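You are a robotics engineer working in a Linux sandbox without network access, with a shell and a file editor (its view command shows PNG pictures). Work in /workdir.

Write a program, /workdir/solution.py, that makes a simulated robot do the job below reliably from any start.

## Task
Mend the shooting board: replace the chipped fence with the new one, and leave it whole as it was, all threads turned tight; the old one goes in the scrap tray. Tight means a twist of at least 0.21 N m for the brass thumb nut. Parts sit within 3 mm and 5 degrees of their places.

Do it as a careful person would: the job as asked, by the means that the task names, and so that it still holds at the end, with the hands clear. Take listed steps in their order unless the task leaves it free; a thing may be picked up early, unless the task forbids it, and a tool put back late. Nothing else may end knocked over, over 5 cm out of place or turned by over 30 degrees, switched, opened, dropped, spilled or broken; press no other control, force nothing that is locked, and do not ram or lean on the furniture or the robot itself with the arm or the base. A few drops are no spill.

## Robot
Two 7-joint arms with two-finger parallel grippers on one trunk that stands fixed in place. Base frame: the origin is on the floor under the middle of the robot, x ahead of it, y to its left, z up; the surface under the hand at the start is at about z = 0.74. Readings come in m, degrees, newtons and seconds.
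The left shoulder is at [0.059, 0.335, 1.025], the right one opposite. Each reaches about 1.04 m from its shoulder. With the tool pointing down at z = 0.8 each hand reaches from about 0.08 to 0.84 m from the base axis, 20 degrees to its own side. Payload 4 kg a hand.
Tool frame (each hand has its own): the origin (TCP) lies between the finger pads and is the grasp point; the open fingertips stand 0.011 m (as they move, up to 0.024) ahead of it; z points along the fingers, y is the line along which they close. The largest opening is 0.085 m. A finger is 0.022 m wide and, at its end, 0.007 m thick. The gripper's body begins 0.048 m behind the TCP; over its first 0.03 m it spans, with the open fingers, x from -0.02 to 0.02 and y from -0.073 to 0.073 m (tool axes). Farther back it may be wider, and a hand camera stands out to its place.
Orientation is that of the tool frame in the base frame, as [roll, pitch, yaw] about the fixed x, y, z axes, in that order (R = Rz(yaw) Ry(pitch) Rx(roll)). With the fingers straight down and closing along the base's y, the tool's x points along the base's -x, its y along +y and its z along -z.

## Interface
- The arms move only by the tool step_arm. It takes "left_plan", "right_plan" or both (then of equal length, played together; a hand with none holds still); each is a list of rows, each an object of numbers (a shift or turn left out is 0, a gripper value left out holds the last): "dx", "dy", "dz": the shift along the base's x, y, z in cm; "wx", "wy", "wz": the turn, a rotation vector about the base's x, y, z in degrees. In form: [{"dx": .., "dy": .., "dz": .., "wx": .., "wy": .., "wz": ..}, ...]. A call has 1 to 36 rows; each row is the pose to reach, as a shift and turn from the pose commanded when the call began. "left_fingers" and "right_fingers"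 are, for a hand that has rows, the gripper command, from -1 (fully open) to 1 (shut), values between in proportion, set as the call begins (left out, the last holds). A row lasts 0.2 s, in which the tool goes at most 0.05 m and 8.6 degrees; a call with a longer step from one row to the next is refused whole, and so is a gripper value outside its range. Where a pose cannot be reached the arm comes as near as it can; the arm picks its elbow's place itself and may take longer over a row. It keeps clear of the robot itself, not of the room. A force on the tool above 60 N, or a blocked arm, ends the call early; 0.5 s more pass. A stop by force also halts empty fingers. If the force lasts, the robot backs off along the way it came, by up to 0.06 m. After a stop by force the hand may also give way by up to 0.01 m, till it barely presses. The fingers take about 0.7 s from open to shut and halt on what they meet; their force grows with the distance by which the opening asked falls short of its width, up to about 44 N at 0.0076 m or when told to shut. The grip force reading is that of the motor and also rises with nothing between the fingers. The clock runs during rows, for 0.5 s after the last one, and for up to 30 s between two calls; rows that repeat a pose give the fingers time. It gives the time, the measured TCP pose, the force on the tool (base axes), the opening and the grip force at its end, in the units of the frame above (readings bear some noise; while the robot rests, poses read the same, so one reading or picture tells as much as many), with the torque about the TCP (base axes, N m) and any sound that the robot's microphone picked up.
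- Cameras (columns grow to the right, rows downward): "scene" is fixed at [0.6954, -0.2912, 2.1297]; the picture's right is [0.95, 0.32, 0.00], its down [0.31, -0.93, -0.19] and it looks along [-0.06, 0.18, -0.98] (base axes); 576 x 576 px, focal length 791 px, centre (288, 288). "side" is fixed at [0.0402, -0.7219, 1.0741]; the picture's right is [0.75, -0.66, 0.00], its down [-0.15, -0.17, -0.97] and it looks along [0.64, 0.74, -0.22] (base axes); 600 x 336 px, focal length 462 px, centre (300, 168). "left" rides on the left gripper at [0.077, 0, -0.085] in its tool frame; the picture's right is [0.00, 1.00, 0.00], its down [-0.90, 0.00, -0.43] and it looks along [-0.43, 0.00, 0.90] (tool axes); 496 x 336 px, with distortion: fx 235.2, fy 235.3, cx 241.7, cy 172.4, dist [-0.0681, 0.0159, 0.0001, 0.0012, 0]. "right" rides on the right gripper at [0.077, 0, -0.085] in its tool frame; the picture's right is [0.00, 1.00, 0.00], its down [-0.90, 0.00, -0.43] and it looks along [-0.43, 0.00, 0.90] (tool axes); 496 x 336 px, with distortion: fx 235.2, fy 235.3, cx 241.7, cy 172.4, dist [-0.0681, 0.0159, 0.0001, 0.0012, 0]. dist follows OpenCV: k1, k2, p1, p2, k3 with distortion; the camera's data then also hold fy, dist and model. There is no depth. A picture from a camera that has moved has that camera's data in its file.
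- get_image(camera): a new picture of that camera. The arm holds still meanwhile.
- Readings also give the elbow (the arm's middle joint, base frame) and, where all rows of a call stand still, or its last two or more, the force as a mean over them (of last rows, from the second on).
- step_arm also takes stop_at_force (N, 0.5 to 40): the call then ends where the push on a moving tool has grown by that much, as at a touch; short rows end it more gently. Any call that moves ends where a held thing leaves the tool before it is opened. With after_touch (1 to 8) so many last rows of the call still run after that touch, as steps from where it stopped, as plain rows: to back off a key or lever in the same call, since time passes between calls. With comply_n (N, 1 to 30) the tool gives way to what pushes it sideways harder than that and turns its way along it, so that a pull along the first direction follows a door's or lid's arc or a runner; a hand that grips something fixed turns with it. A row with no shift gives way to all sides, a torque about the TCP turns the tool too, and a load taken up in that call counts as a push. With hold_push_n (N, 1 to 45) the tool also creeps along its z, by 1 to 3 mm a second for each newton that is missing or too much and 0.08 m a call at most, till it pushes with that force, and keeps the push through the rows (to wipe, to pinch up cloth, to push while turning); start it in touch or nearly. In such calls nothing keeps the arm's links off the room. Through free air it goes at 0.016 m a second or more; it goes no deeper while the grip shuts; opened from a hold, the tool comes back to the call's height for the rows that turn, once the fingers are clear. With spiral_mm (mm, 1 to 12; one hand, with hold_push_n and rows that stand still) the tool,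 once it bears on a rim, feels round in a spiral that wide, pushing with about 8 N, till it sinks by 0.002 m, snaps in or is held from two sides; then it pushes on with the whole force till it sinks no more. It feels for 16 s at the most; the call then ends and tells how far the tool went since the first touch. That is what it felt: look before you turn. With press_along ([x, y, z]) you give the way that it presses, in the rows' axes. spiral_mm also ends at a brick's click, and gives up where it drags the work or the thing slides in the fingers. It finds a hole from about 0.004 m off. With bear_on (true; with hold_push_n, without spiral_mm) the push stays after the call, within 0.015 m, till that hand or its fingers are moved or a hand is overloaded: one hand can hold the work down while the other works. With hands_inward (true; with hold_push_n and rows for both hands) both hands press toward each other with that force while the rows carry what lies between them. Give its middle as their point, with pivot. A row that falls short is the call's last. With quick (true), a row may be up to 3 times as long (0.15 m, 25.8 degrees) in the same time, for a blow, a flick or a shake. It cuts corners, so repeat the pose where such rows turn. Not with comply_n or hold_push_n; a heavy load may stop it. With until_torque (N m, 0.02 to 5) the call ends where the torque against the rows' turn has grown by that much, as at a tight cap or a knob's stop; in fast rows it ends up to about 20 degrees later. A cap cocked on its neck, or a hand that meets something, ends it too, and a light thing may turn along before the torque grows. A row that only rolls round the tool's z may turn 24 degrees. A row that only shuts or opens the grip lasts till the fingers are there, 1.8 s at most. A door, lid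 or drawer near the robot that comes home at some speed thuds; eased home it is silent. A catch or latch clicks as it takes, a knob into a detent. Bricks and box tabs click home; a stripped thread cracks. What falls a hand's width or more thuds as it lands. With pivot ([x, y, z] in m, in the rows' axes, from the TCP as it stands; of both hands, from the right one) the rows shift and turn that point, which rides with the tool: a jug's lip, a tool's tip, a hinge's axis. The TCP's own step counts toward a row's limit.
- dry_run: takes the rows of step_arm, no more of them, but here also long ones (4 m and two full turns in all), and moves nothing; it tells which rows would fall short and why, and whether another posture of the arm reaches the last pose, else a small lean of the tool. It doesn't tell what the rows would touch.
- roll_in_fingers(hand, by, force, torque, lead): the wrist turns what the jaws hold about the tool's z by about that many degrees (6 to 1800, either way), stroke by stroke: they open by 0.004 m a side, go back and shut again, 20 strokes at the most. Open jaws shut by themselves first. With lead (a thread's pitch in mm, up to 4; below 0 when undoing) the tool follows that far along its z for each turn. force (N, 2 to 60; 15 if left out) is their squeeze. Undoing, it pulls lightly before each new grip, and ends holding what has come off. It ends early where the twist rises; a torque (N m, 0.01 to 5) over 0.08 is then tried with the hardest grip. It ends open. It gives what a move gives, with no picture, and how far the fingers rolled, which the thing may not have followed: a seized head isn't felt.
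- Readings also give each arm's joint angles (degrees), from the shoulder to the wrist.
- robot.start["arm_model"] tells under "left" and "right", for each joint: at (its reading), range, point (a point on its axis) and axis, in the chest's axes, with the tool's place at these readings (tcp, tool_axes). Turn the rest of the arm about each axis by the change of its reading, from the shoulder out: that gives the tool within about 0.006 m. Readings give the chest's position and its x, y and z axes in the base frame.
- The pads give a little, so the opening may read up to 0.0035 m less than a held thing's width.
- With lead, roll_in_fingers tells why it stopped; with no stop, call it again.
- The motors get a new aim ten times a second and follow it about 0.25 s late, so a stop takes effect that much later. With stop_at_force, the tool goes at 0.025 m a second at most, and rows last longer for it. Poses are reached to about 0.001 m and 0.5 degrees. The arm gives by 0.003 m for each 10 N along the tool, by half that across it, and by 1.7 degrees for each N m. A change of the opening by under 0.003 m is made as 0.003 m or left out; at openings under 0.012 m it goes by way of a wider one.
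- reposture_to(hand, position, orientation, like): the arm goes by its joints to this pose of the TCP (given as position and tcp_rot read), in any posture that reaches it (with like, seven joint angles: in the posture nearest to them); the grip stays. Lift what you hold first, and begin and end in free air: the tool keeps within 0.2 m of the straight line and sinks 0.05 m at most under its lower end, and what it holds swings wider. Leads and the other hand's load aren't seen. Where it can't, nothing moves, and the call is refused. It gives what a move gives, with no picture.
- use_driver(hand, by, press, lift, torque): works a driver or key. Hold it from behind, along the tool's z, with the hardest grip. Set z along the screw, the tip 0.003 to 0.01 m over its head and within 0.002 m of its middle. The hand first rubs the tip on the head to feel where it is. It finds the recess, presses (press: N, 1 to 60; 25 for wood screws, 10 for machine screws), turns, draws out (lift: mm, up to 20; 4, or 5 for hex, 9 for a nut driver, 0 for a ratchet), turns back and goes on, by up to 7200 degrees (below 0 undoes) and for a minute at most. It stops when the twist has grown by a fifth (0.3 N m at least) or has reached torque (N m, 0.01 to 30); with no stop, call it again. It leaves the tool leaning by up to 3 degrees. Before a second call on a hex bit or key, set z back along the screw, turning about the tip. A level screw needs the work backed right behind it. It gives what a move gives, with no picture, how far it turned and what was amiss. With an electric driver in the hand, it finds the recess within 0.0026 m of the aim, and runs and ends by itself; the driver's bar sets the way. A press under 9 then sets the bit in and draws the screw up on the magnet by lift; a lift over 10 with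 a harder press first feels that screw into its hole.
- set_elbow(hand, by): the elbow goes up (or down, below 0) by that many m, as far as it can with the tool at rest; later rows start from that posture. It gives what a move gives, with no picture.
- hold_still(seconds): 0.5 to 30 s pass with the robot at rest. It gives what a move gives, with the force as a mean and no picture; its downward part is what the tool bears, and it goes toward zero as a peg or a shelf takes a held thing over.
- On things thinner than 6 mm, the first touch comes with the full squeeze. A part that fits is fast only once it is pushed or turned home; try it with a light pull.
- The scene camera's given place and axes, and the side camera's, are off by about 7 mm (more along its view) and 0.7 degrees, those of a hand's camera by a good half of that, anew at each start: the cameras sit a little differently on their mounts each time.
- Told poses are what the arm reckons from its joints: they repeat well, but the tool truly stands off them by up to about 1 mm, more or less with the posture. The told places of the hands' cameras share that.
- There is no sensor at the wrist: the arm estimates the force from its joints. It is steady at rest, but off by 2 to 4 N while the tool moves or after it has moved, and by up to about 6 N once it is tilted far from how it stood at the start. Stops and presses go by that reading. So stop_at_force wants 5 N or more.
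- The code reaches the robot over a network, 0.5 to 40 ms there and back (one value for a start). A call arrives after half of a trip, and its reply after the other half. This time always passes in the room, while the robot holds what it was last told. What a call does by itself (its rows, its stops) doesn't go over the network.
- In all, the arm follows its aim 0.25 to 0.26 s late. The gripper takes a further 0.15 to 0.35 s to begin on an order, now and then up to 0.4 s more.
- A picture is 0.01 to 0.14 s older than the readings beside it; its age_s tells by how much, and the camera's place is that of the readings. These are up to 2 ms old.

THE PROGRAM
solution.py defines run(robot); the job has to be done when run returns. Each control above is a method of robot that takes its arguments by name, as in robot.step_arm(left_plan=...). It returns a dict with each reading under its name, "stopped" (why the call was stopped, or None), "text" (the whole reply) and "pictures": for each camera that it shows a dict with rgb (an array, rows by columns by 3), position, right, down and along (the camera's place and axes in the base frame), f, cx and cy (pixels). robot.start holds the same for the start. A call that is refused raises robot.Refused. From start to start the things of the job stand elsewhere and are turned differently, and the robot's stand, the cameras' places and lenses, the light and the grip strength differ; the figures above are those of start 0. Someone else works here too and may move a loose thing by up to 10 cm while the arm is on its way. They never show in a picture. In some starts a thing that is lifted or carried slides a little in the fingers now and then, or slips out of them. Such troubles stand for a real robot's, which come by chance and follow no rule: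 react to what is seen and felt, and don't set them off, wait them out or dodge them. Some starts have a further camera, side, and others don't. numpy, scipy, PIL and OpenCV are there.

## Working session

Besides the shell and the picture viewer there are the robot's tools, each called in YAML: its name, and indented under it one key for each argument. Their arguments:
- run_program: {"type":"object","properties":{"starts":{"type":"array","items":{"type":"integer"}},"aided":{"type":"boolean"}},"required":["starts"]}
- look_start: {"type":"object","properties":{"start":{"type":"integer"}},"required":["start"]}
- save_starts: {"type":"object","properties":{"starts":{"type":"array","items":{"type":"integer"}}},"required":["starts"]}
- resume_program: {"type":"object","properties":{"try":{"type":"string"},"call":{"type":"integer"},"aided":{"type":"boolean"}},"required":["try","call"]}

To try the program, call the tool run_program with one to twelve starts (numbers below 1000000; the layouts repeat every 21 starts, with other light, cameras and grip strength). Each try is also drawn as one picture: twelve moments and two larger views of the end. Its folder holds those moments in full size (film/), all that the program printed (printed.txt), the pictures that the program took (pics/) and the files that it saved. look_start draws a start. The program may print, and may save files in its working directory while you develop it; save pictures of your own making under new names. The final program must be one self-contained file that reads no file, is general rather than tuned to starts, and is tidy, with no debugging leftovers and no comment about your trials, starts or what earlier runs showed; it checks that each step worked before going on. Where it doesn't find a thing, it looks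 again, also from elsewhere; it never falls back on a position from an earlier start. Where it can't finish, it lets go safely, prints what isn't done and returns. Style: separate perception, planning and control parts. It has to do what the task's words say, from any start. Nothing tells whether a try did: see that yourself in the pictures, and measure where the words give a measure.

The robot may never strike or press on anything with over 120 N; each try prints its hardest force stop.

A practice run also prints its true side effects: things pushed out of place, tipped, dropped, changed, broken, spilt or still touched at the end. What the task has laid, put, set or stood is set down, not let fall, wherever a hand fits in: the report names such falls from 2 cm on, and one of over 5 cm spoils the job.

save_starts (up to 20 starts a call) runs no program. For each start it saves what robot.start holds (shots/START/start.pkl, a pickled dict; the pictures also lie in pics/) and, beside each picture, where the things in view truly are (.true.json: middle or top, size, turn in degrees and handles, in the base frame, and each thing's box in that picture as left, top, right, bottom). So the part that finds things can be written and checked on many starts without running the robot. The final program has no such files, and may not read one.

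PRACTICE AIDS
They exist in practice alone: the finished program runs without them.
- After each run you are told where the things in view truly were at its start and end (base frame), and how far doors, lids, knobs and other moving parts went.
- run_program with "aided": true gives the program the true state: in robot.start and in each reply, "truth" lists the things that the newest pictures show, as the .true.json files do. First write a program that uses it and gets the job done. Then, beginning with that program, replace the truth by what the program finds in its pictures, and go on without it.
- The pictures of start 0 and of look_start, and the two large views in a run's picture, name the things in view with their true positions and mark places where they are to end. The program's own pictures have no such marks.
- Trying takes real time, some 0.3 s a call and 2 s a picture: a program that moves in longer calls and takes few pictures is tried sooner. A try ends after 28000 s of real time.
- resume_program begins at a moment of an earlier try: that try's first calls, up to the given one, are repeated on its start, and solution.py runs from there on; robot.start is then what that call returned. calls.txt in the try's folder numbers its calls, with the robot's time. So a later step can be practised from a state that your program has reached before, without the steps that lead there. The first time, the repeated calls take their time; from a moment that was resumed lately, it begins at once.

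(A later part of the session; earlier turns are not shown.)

View /workdir/out/a.png

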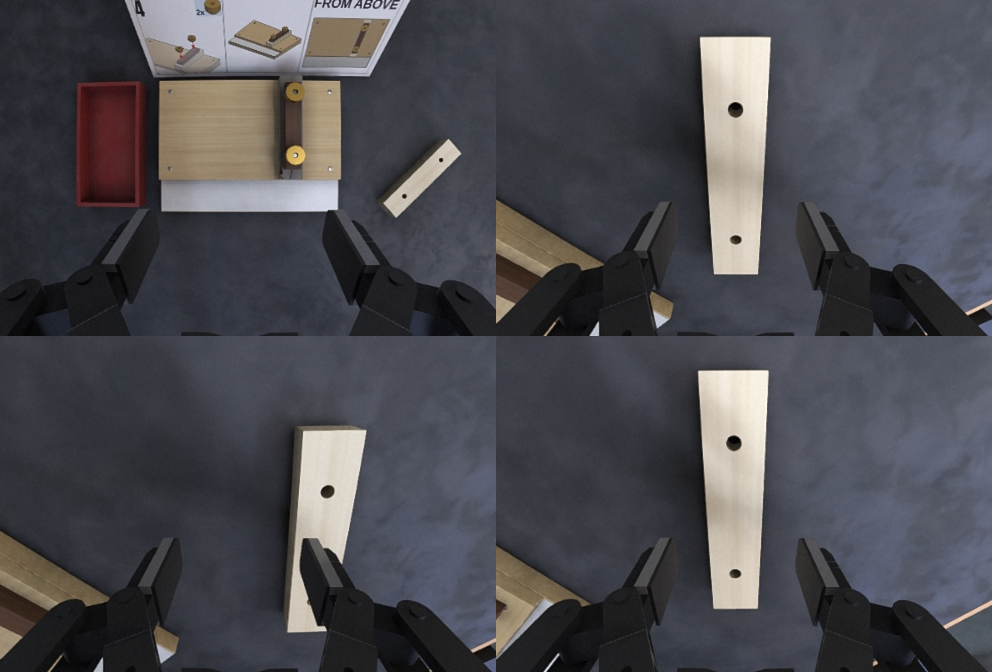

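run_program:
  starts: [160,161,162,163,164,165,166,167,168,169,170,171]

```text
start 160: the program ran to its end; ended at 934 s after 533 calls; force stops 0; side effects: none; picture: runs/052_start160/film.png
truly, at the start (base frame, m): new fence middle [0.597, -0.207, 0.752], turned 91.0 degrees; clamping bar middle [0.67, -0.035, 0.803], turned -90.0 degrees; brass thumb nut middle [0.62, -0.035, 0.818], turned -90.0 degrees; brass thumb nut middle [0.72, -0.035, 0.818], turned -90.0 degrees; chipped fence middle [0.67, -0.035, 0.784], turned -90.0 degrees; scrap tray top [0.645, 0.297, 0.746], turned -90.0 degrees; scrap tray middle [0.645, 0.297, 0.756], turned -90.0 degrees; shooting board middle [0.64, 0.035, 0.781], turned -90.0 degrees
truly, at the end (base frame, m): new fence middle [0.671, -0.035, 0.784], turned 90.0 degrees; clamping bar middle [0.671, -0.035, 0.803], turned -90.0 degrees; brass thumb nut middle [0.62, -0.036, 0.818], turned -69.0 degrees; brass thumb nut middle [0.72, -0.036, 0.818], turned -67.0 degrees; chipped fence middle [0.646, 0.296, 0.758], turned -90.0 degrees; scrap tray top [0.645, 0.297, 0.746], turned -90.0 degrees; scrap tray middle [0.645, 0.297, 0.756], turned -90.0 degrees
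The board is mended.

start 161: the program ran to its end; ended at 988 s after 559 calls; force stops 0; side effects: none; picture: runs/052_start161/film.png
truly, at the start (base frame, m): new fence middle [0.567, -0.385, 0.752], turned -170.0 degrees; clamping bar middle [0.72, -0.135, 0.803], turned -90.0 degrees; brass thumb nut middle [0.67, -0.135, 0.818], turned -90.0 degrees; brass thumb nut middle [0.77, -0.135, 0.818], turned -90.0 degrees; chipped fence middle [0.72, -0.135, 0.784], turned -90.0 degrees; scrap tray top [0.695, 0.197, 0.746], turned -90.0 degrees; shooting board middle [0.69, -0.065, 0.781], turned -90.0 degrees; scrap tray middle [0.695, 0.197, 0.756], turned -90.0 degrees
truly, at the end (base frame, m): new fence middle [0.721, -0.135, 0.784], turned -91.0 degrees; clamping bar middle [0.72, -0.135, 0.803], turned -90.0 degrees; brass thumb nut middle [0.67, -0.135, 0.818], turned -66.0 degrees; brass thumb nut middle [0.77, -0.135, 0.818], turned -67.0 degrees; chipped fence middle [0.696, 0.197, 0.758], turned -90.0 degrees; scrap tray top [0.695, 0.197, 0.746], turned -90.0 degrees; scrap tray middle [0.695, 0.197, 0.756], turned -90.0 degrees
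Trouble: the clamping bar left the fingers.
The board is mended.

start 162: the program ran to its end; ended at 865 s after 458 calls; force stops 0; side effects: none; picture: runs/052_start162/film.png
truly, at the start (base frame, m): new fence middle [0.575, -0.281, 0.752], turned -33.0 degrees; clamping bar middle [0.62, -0.035, 0.803], turned -90.0 degrees; brass thumb nut middle [0.57, -0.035, 0.818], turned -90.0 degrees; brass thumb nut middle [0.67, -0.035, 0.818], turned -90.0 degrees; chipped fence middle [0.62, -0.035, 0.784], turned -90.0 degrees; scrap tray top [0.595, 0.297, 0.746], turned -90.0 degrees; scrap tray middle [0.595, 0.297, 0.756], turned -90.0 degrees; shooting board middle [0.59, 0.035, 0.781], turned -90.0 degrees
truly, at the end (base frame, m): new fence middle [0.619, -0.036, 0.784], turned -90.0 degrees; clamping bar middle [0.62, -0.035, 0.803], turned -90.0 degrees; brass thumb nut middle [0.57, -0.035, 0.818], turned -68.0 degrees; brass thumb nut middle [0.67, -0.035, 0.818], turned -70.0 degrees; chipped fence middle [0.595, 0.297, 0.758], turned -90.0 degrees; scrap tray top [0.595, 0.297, 0.746], turned -90.0 degrees; scrap tray middle [0.595, 0.297, 0.756], turned -90.0 degrees
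The board is mended.

start 163: the program ran to its end; ended at 963 s after 535 calls; force stops 0; side effects: none; picture: runs/052_start163/film.png
truly, at the start (base frame, m): new fence middle [0.723, -0.474, 0.752], turned 140.0 degrees; clamping bar middle [0.72, -0.185, 0.803], turned -90.0 degrees; brass thumb nut middle [0.67, -0.185, 0.818], turned -90.0 degrees; brass thumb nut middle [0.77, -0.185, 0.818], turned -90.0 degrees; chipped fence middle [0.72, -0.185, 0.784], turned -90.0 degrees; scrap tray top [0.695, 0.147, 0.746], turned -90.0 degrees; scrap tray middle [0.695, 0.147, 0.756], turned -90.0 degrees; shooting board middle [0.69, -0.115, 0.781], turned -90.0 degrees
truly, at the end (base frame, m): new fence middle [0.72, -0.185, 0.784], turned 90.0 degrees; clamping bar middle [0.72, -0.186, 0.803], turned -90.0 degrees; brass thumb nut middle [0.67, -0.186, 0.818], turned -84.0 degrees; brass thumb nut middle [0.77, -0.186, 0.818], turned -69.0 degrees; chipped fence middle [0.696, 0.146, 0.758], turned -90.0 degrees; scrap tray top [0.695, 0.147, 0.746], turned -90.0 degrees
The board is mended.

start 164: the program ran to its end; ended at 917 s after 495 calls; force stops 0; side effects: none; picture: runs/052_start164/film.png
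truly, at the start (base frame, m): new fence middle [0.671, -0.325, 0.752], turned 111.0 degrees; clamping bar middle [0.67, -0.135, 0.803], turned -90.0 degrees; brass thumb nut middle [0.62, -0.135, 0.818], turned -90.0 degrees; brass thumb nut middle [0.72, -0.135, 0.818], turned -90.0 degrees; chipped fence middle [0.67, -0.135, 0.784], turned -90.0 degrees; scrap tray top [0.645, 0.197, 0.746], turned -90.0 degrees; scrap tray middle [0.645, 0.197, 0.756], turned -90.0 degrees; shooting board middle [0.64, -0.065, 0.781], turned -90.0 degrees
truly, at the end (base frame, m): new fence middle [0.669, -0.135, 0.784], turned 90.0 degrees; clamping bar middle [0.67, -0.135, 0.803], turned -90.0 degrees; brass thumb nut middle [0.62, -0.135, 0.818], turned -67.0 degrees; brass thumb nut middle [0.72, -0.135, 0.818], turned -63.0 degrees; chipped fence middle [0.645, 0.197, 0.758], turned -90.0 degrees; scrap tray top [0.645, 0.197, 0.746], turned -90.0 degrees; scrap tray middle [0.645, 0.197, 0.756], turned -90.0 degrees
The board is mended.

start 165: the program ran to its end; ended at 883 s after 479 calls; force stops 0; side effects: none; picture: runs/052_start165/film.png
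truly, at the start (base frame, m): new fence middle [0.575, -0.316, 0.752], turned 35.0 degrees; clamping bar middle [0.62, -0.085, 0.803], turned -90.0 degrees; brass thumb nut middle [0.57, -0.085, 0.818], turned -90.0 degrees; brass thumb nut middle [0.67, -0.085, 0.818], turned -90.0 degrees; chipped fence middle [0.62, -0.085, 0.784], turned -90.0 degrees; scrap tray top [0.595, 0.247, 0.746], turned -90.0 degrees; scrap tray middle [0.595, 0.247, 0.756], turned -90.0 degrees; shooting board middle [0.59, -0.015, 0.781], turned -90.0 degrees
truly, at the end (base frame, m): new fence middle [0.62, -0.085, 0.784], turned 90.0 degrees; clamping bar middle [0.62, -0.086, 0.803], turned -90.0 degrees; brass thumb nut middle [0.57, -0.085, 0.818], turned -71.0 degrees; brass thumb nut middle [0.67, -0.085, 0.818], turned -64.0 degrees; chipped fence middle [0.596, 0.247, 0.758], turned -90.0 degrees; scrap tray top [0.595, 0.247, 0.746], turned -90.0 degrees; scrap tray middle [0.595, 0.247, 0.756], turned -90.0 degrees
The board is mended.

start 166: the program ran to its end; ended at 866 s after 466 calls; force stops 0; side effects: none; picture: runs/052_start166/film.png
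truly, at the start (base frame, m): new fence middle [0.469, -0.213, 0.752], turned 76.0 degrees; clamping bar middle [0.62, -0.035, 0.803], turned -90.0 degrees; brass thumb nut middle [0.57, -0.035, 0.818], turned -90.0 degrees; brass thumb nut middle [0.67, -0.035, 0.818], turned -90.0 degrees; chipped fence middle [0.62, -0.035, 0.784], turned -90.0 degrees; scrap tray top [0.595, 0.297, 0.746], turned -90.0 degrees; shooting board middle [0.59, 0.035, 0.781], turned -90.0 degrees; scrap tray middle [0.595, 0.297, 0.756], turned -90.0 degrees
truly, at the end (base frame, m): new fence middle [0.62, -0.034, 0.784], turned 90.0 degrees; clamping bar middle [0.62, -0.035, 0.803], turned -90.0 degrees; brass thumb nut middle [0.57, -0.035, 0.818], turned -67.0 degrees; brass thumb nut middle [0.67, -0.035, 0.818], turned -64.0 degrees; chipped fence middle [0.596, 0.297, 0.758], turned -90.0 degrees; scrap tray top [0.595, 0.297, 0.746], turned -90.0 degrees; scrap tray middle [0.595, 0.297, 0.756], turned -90.0 degrees
The board is mended.

start 167: the program ran to its end; ended at 952 s after 531 calls; force stops 0; side effects: none; picture: runs/052_start167/film.png
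truly, at the start (base frame, m): new fence middle [0.748, -0.388, 0.752], turned -145.0 degrees; clamping bar middle [0.72, -0.135, 0.803], turned -90.0 degrees; brass thumb nut middle [0.67, -0.135, 0.818], turned -90.0 degrees; brass thumb nut middle [0.77, -0.135, 0.818], turned -90.0 degrees; chipped fence middle [0.72, -0.135, 0.784], turned -90.0 degrees; scrap tray top [0.695, 0.197, 0.746], turned -90.0 degrees; scrap tray middle [0.695, 0.197, 0.756], turned -90.0 degrees; shooting board middle [0.69, -0.065, 0.781], turned -90.0 degrees
truly, at the end (base frame, m): new fence middle [0.72, -0.135, 0.784], turned -90.0 degrees; clamping bar middle [0.72, -0.135, 0.803], turned -90.0 degrees; brass thumb nut middle [0.67, -0.136, 0.818], turned -70.0 degrees; brass thumb nut middle [0.77, -0.136, 0.818], turned -65.0 degrees; chipped fence middle [0.696, 0.198, 0.758], turned -90.0 degrees; scrap tray top [0.695, 0.197, 0.746], turned -90.0 degrees; scrap tray middle [0.695, 0.197, 0.756], turned -90.0 degrees
The board is mended.

start 168: the program ran to its end; ended at 966 s after 537 calls; force stops 0; side effects: none; picture: runs/052_start168/film.png
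truly, at the start (base frame, m): new fence middle [0.644, -0.346, 0.752], turned -10.0 degrees; clamping bar middle [0.67, -0.085, 0.803], turned -90.0 degrees; brass thumb nut middle [0.62, -0.085, 0.818], turned -90.0 degrees; brass thumb nut middle [0.72, -0.085, 0.818], turned -90.0 degrees; chipped fence middle [0.67, -0.085, 0.784], turned -90.0 degrees; scrap tray top [0.645, 0.247, 0.746], turned -90.0 degrees; shooting board middle [0.64, -0.015, 0.781], turned -90.0 degrees; scrap tray middle [0.645, 0.247, 0.756], turned -90.0 degrees
truly, at the end (base frame, m): new fence middle [0.67, -0.086, 0.784], turned -90.0 degrees; clamping bar middle [0.67, -0.085, 0.803], turned -90.0 degrees; brass thumb nut middle [0.62, -0.085, 0.818], turned -65.0 degrees; brass thumb nut middle [0.72, -0.086, 0.818], turned -71.0 degrees; chipped fence middle [0.645, 0.247, 0.758], turned -90.0 degrees; scrap tray top [0.645, 0.247, 0.746], turned -90.0 degrees; scrap tray middle [0.645, 0.247, 0.756], turned -90.0 degrees
Trouble: the clamping bar left the fingers.
The board is mended.

start 169: the program ran to its end; ended at 891 s after 483 calls; force stops 0; side effects: none; picture: runs/052_start169/film.png
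truly, at the start (base frame, m): new fence middle [0.751, -0.366, 0.752], turned -26.0 degrees; clamping bar middle [0.67, -0.135, 0.803], turned -90.0 degrees; brass thumb nut middle [0.62, -0.135, 0.818], turned -90.0 degrees; brass thumb nut middle [0.72, -0.135, 0.818], turned -90.0 degrees; chipped fence middle [0.67, -0.135, 0.784], turned -90.0 degrees; scrap tray top [0.645, 0.197, 0.746], turned -90.0 degrees; scrap tray middle [0.645, 0.197, 0.756], turned -90.0 degrees; shooting board middle [0.64, -0.065, 0.781], turned -90.0 degrees
truly, at the end (base frame, m): new fence middle [0.671, -0.135, 0.784], turned -90.0 degrees; clamping bar middle [0.671, -0.135, 0.803], turned -90.0 degrees; brass thumb nut middle [0.62, -0.135, 0.818], turned -67.0 degrees; brass thumb nut middle [0.72, -0.135, 0.818], turned -81.0 degrees; chipped fence middle [0.645, 0.196, 0.758], turned -90.0 degrees; scrap tray top [0.645, 0.197, 0.746], turned -90.0 degrees; scrap tray middle [0.645, 0.197, 0.756], turned -90.0 degrees
Trouble: the new fence left the fingers.
The board is mended.

start 170: the program ran to its end; ended at 878 s after 487 calls; force stops 0; side effects: none; picture: runs/052_start170/film.png
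truly, at the start (base frame, m): new fence middle [0.532, -0.393, 0.752], turned -137.0 degrees; clamping bar middle [0.62, -0.135, 0.803], turned -90.0 degrees; brass thumb nut middle [0.57, -0.135, 0.818], turned -90.0 degrees; brass thumb nut middle [0.67, -0.135, 0.818], turned -90.0 degrees; chipped fence middle [0.62, -0.135, 0.784], turned -90.0 degrees; scrap tray top [0.595, 0.197, 0.746], turned -90.0 degrees; scrap tray middle [0.595, 0.197, 0.756], turned -90.0 degrees; shooting board middle [0.59, -0.065, 0.781], turned -90.0 degrees; shooting board leaflet middle [0.825, -0.089, 0.873], turned -90.0 degrees
truly, at the end (base frame, m): new fence middle [0.62, -0.135, 0.784], turned -90.0 degrees; clamping bar middle [0.62, -0.135, 0.803], turned -90.0 degrees; brass thumb nut middle [0.57, -0.135, 0.818], turned -66.0 degrees; brass thumb nut middle [0.67, -0.135, 0.818], turned -66.0 degrees; chipped fence middle [0.595, 0.197, 0.758], turned -90.0 degrees; scrap tray top [0.595, 0.197, 0.746], turned -90.0 degrees; scrap tray middle [0.595, 0.197, 0.756], turned -90.0 degrees; shooting board middle [0.59, -0.065, 0.781], turned -90.0 degrees
The board is mended.

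start 171: the program ran to its end; ended at 1003 s after 568 calls; force stops 0; side effects: none; picture: runs/052_start171/film.png
truly, at the start (base frame, m): new fence middle [0.747, -0.285, 0.752], turned -112.0 degrees; clamping bar middle [0.72, -0.085, 0.803], turned -90.0 degrees; brass thumb nut middle [0.67, -0.085, 0.818], turned -90.0 degrees; brass thumb nut middle [0.77, -0.085, 0.818], turned -90.0 degrees; chipped fence middle [0.72, -0.085, 0.784], turned -90.0 degrees; scrap tray top [0.695, 0.247, 0.746], turned -90.0 degrees; scrap tray middle [0.695, 0.247, 0.756], turned -90.0 degrees; shooting board middle [0.69, -0.015, 0.781], turned -90.0 degrees
truly, at the end (base frame, m): new fence middle [0.72, -0.085, 0.784], turned -91.0 degrees; clamping bar middle [0.72, -0.085, 0.803], turned -90.0 degrees; brass thumb nut middle [0.67, -0.086, 0.818], turned -68.0 degrees; brass thumb nut middle [0.77, -0.086, 0.818], turned -68.0 degrees; chipped fence middle [0.695, 0.247, 0.758], turned -90.0 degrees; scrap tray top [0.695, 0.247, 0.746], turned -90.0 degrees; scrap tray middle [0.695, 0.247, 0.756], turned -90.0 degrees
The board is mended.
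```

```bash
cd /workdir && md5sum solution.py runs/051_start148/solution.py runs/052_start171/solution.py; cat runs/05[12]_start*/printed.txt | sort | uniq -c; grep -l "left the fingers" runs/05[12]_start*/printed.txt | wc -l; python3 - <<'E'
import cv2,glob,numpy as np
ims=[cv2.resize(cv2.imread(sorted(glob.glob(d+'/pics/*_right.png'))[-1]),None,fx=0.66,fy=0.66,interpolation=cv2.INTER_AREA) for d in sorted(glob.glob('runs/052_start*'))]
cv2.imwrite('out/a.png',np.vstack([np.hstack(ims[i:i+4]) for i in range(0,12,4)]))
E
```

```text
88afe6c3ae7abea194f798743ef509f3  solution.py
88afe6c3ae7abea194f798743ef509f3  runs/051_start148/solution.py
88afe6c3ae7abea194f798743ef509f3  runs/052_start171/solution.py
     24 The board is mended.
      2 Trouble: the chipped fence left the fingers.
      4 Trouble: the clamping bar left the fingers.
      1 Trouble: the fingers met something on their way down.
      2 Trouble: the new fence left the fingers.
      3 Trouble: the thumb nut left the fingers.
7
```

View /workdir/out/a.png

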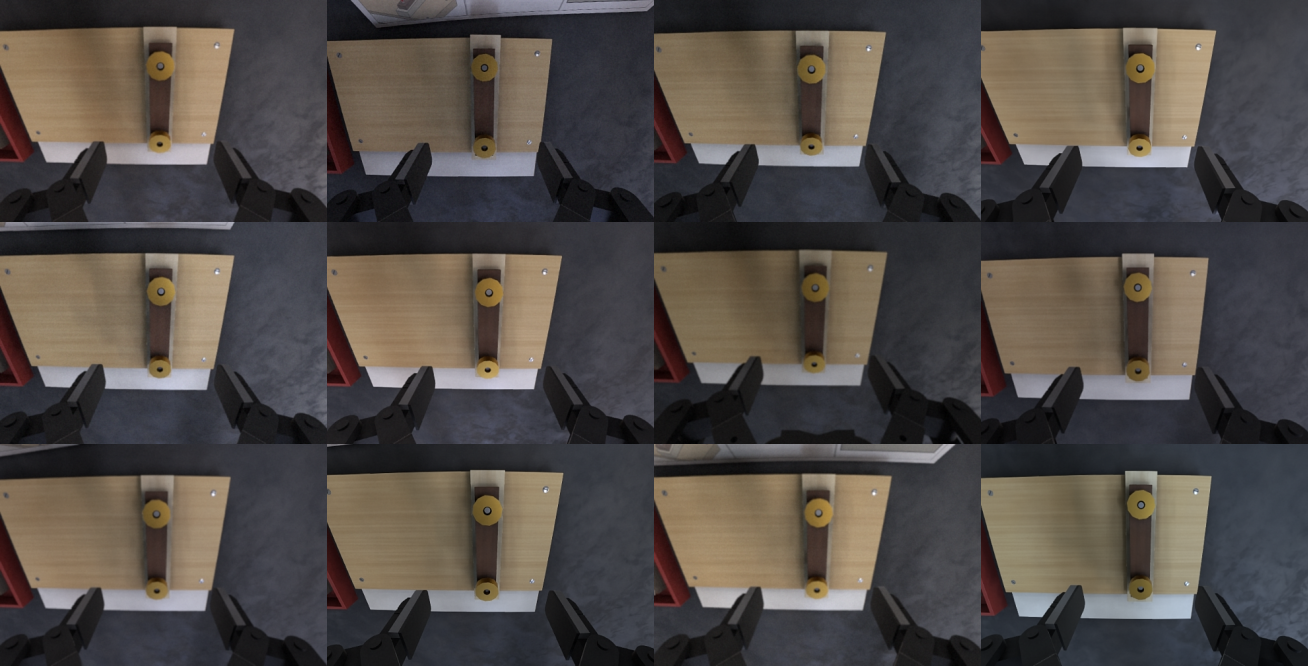

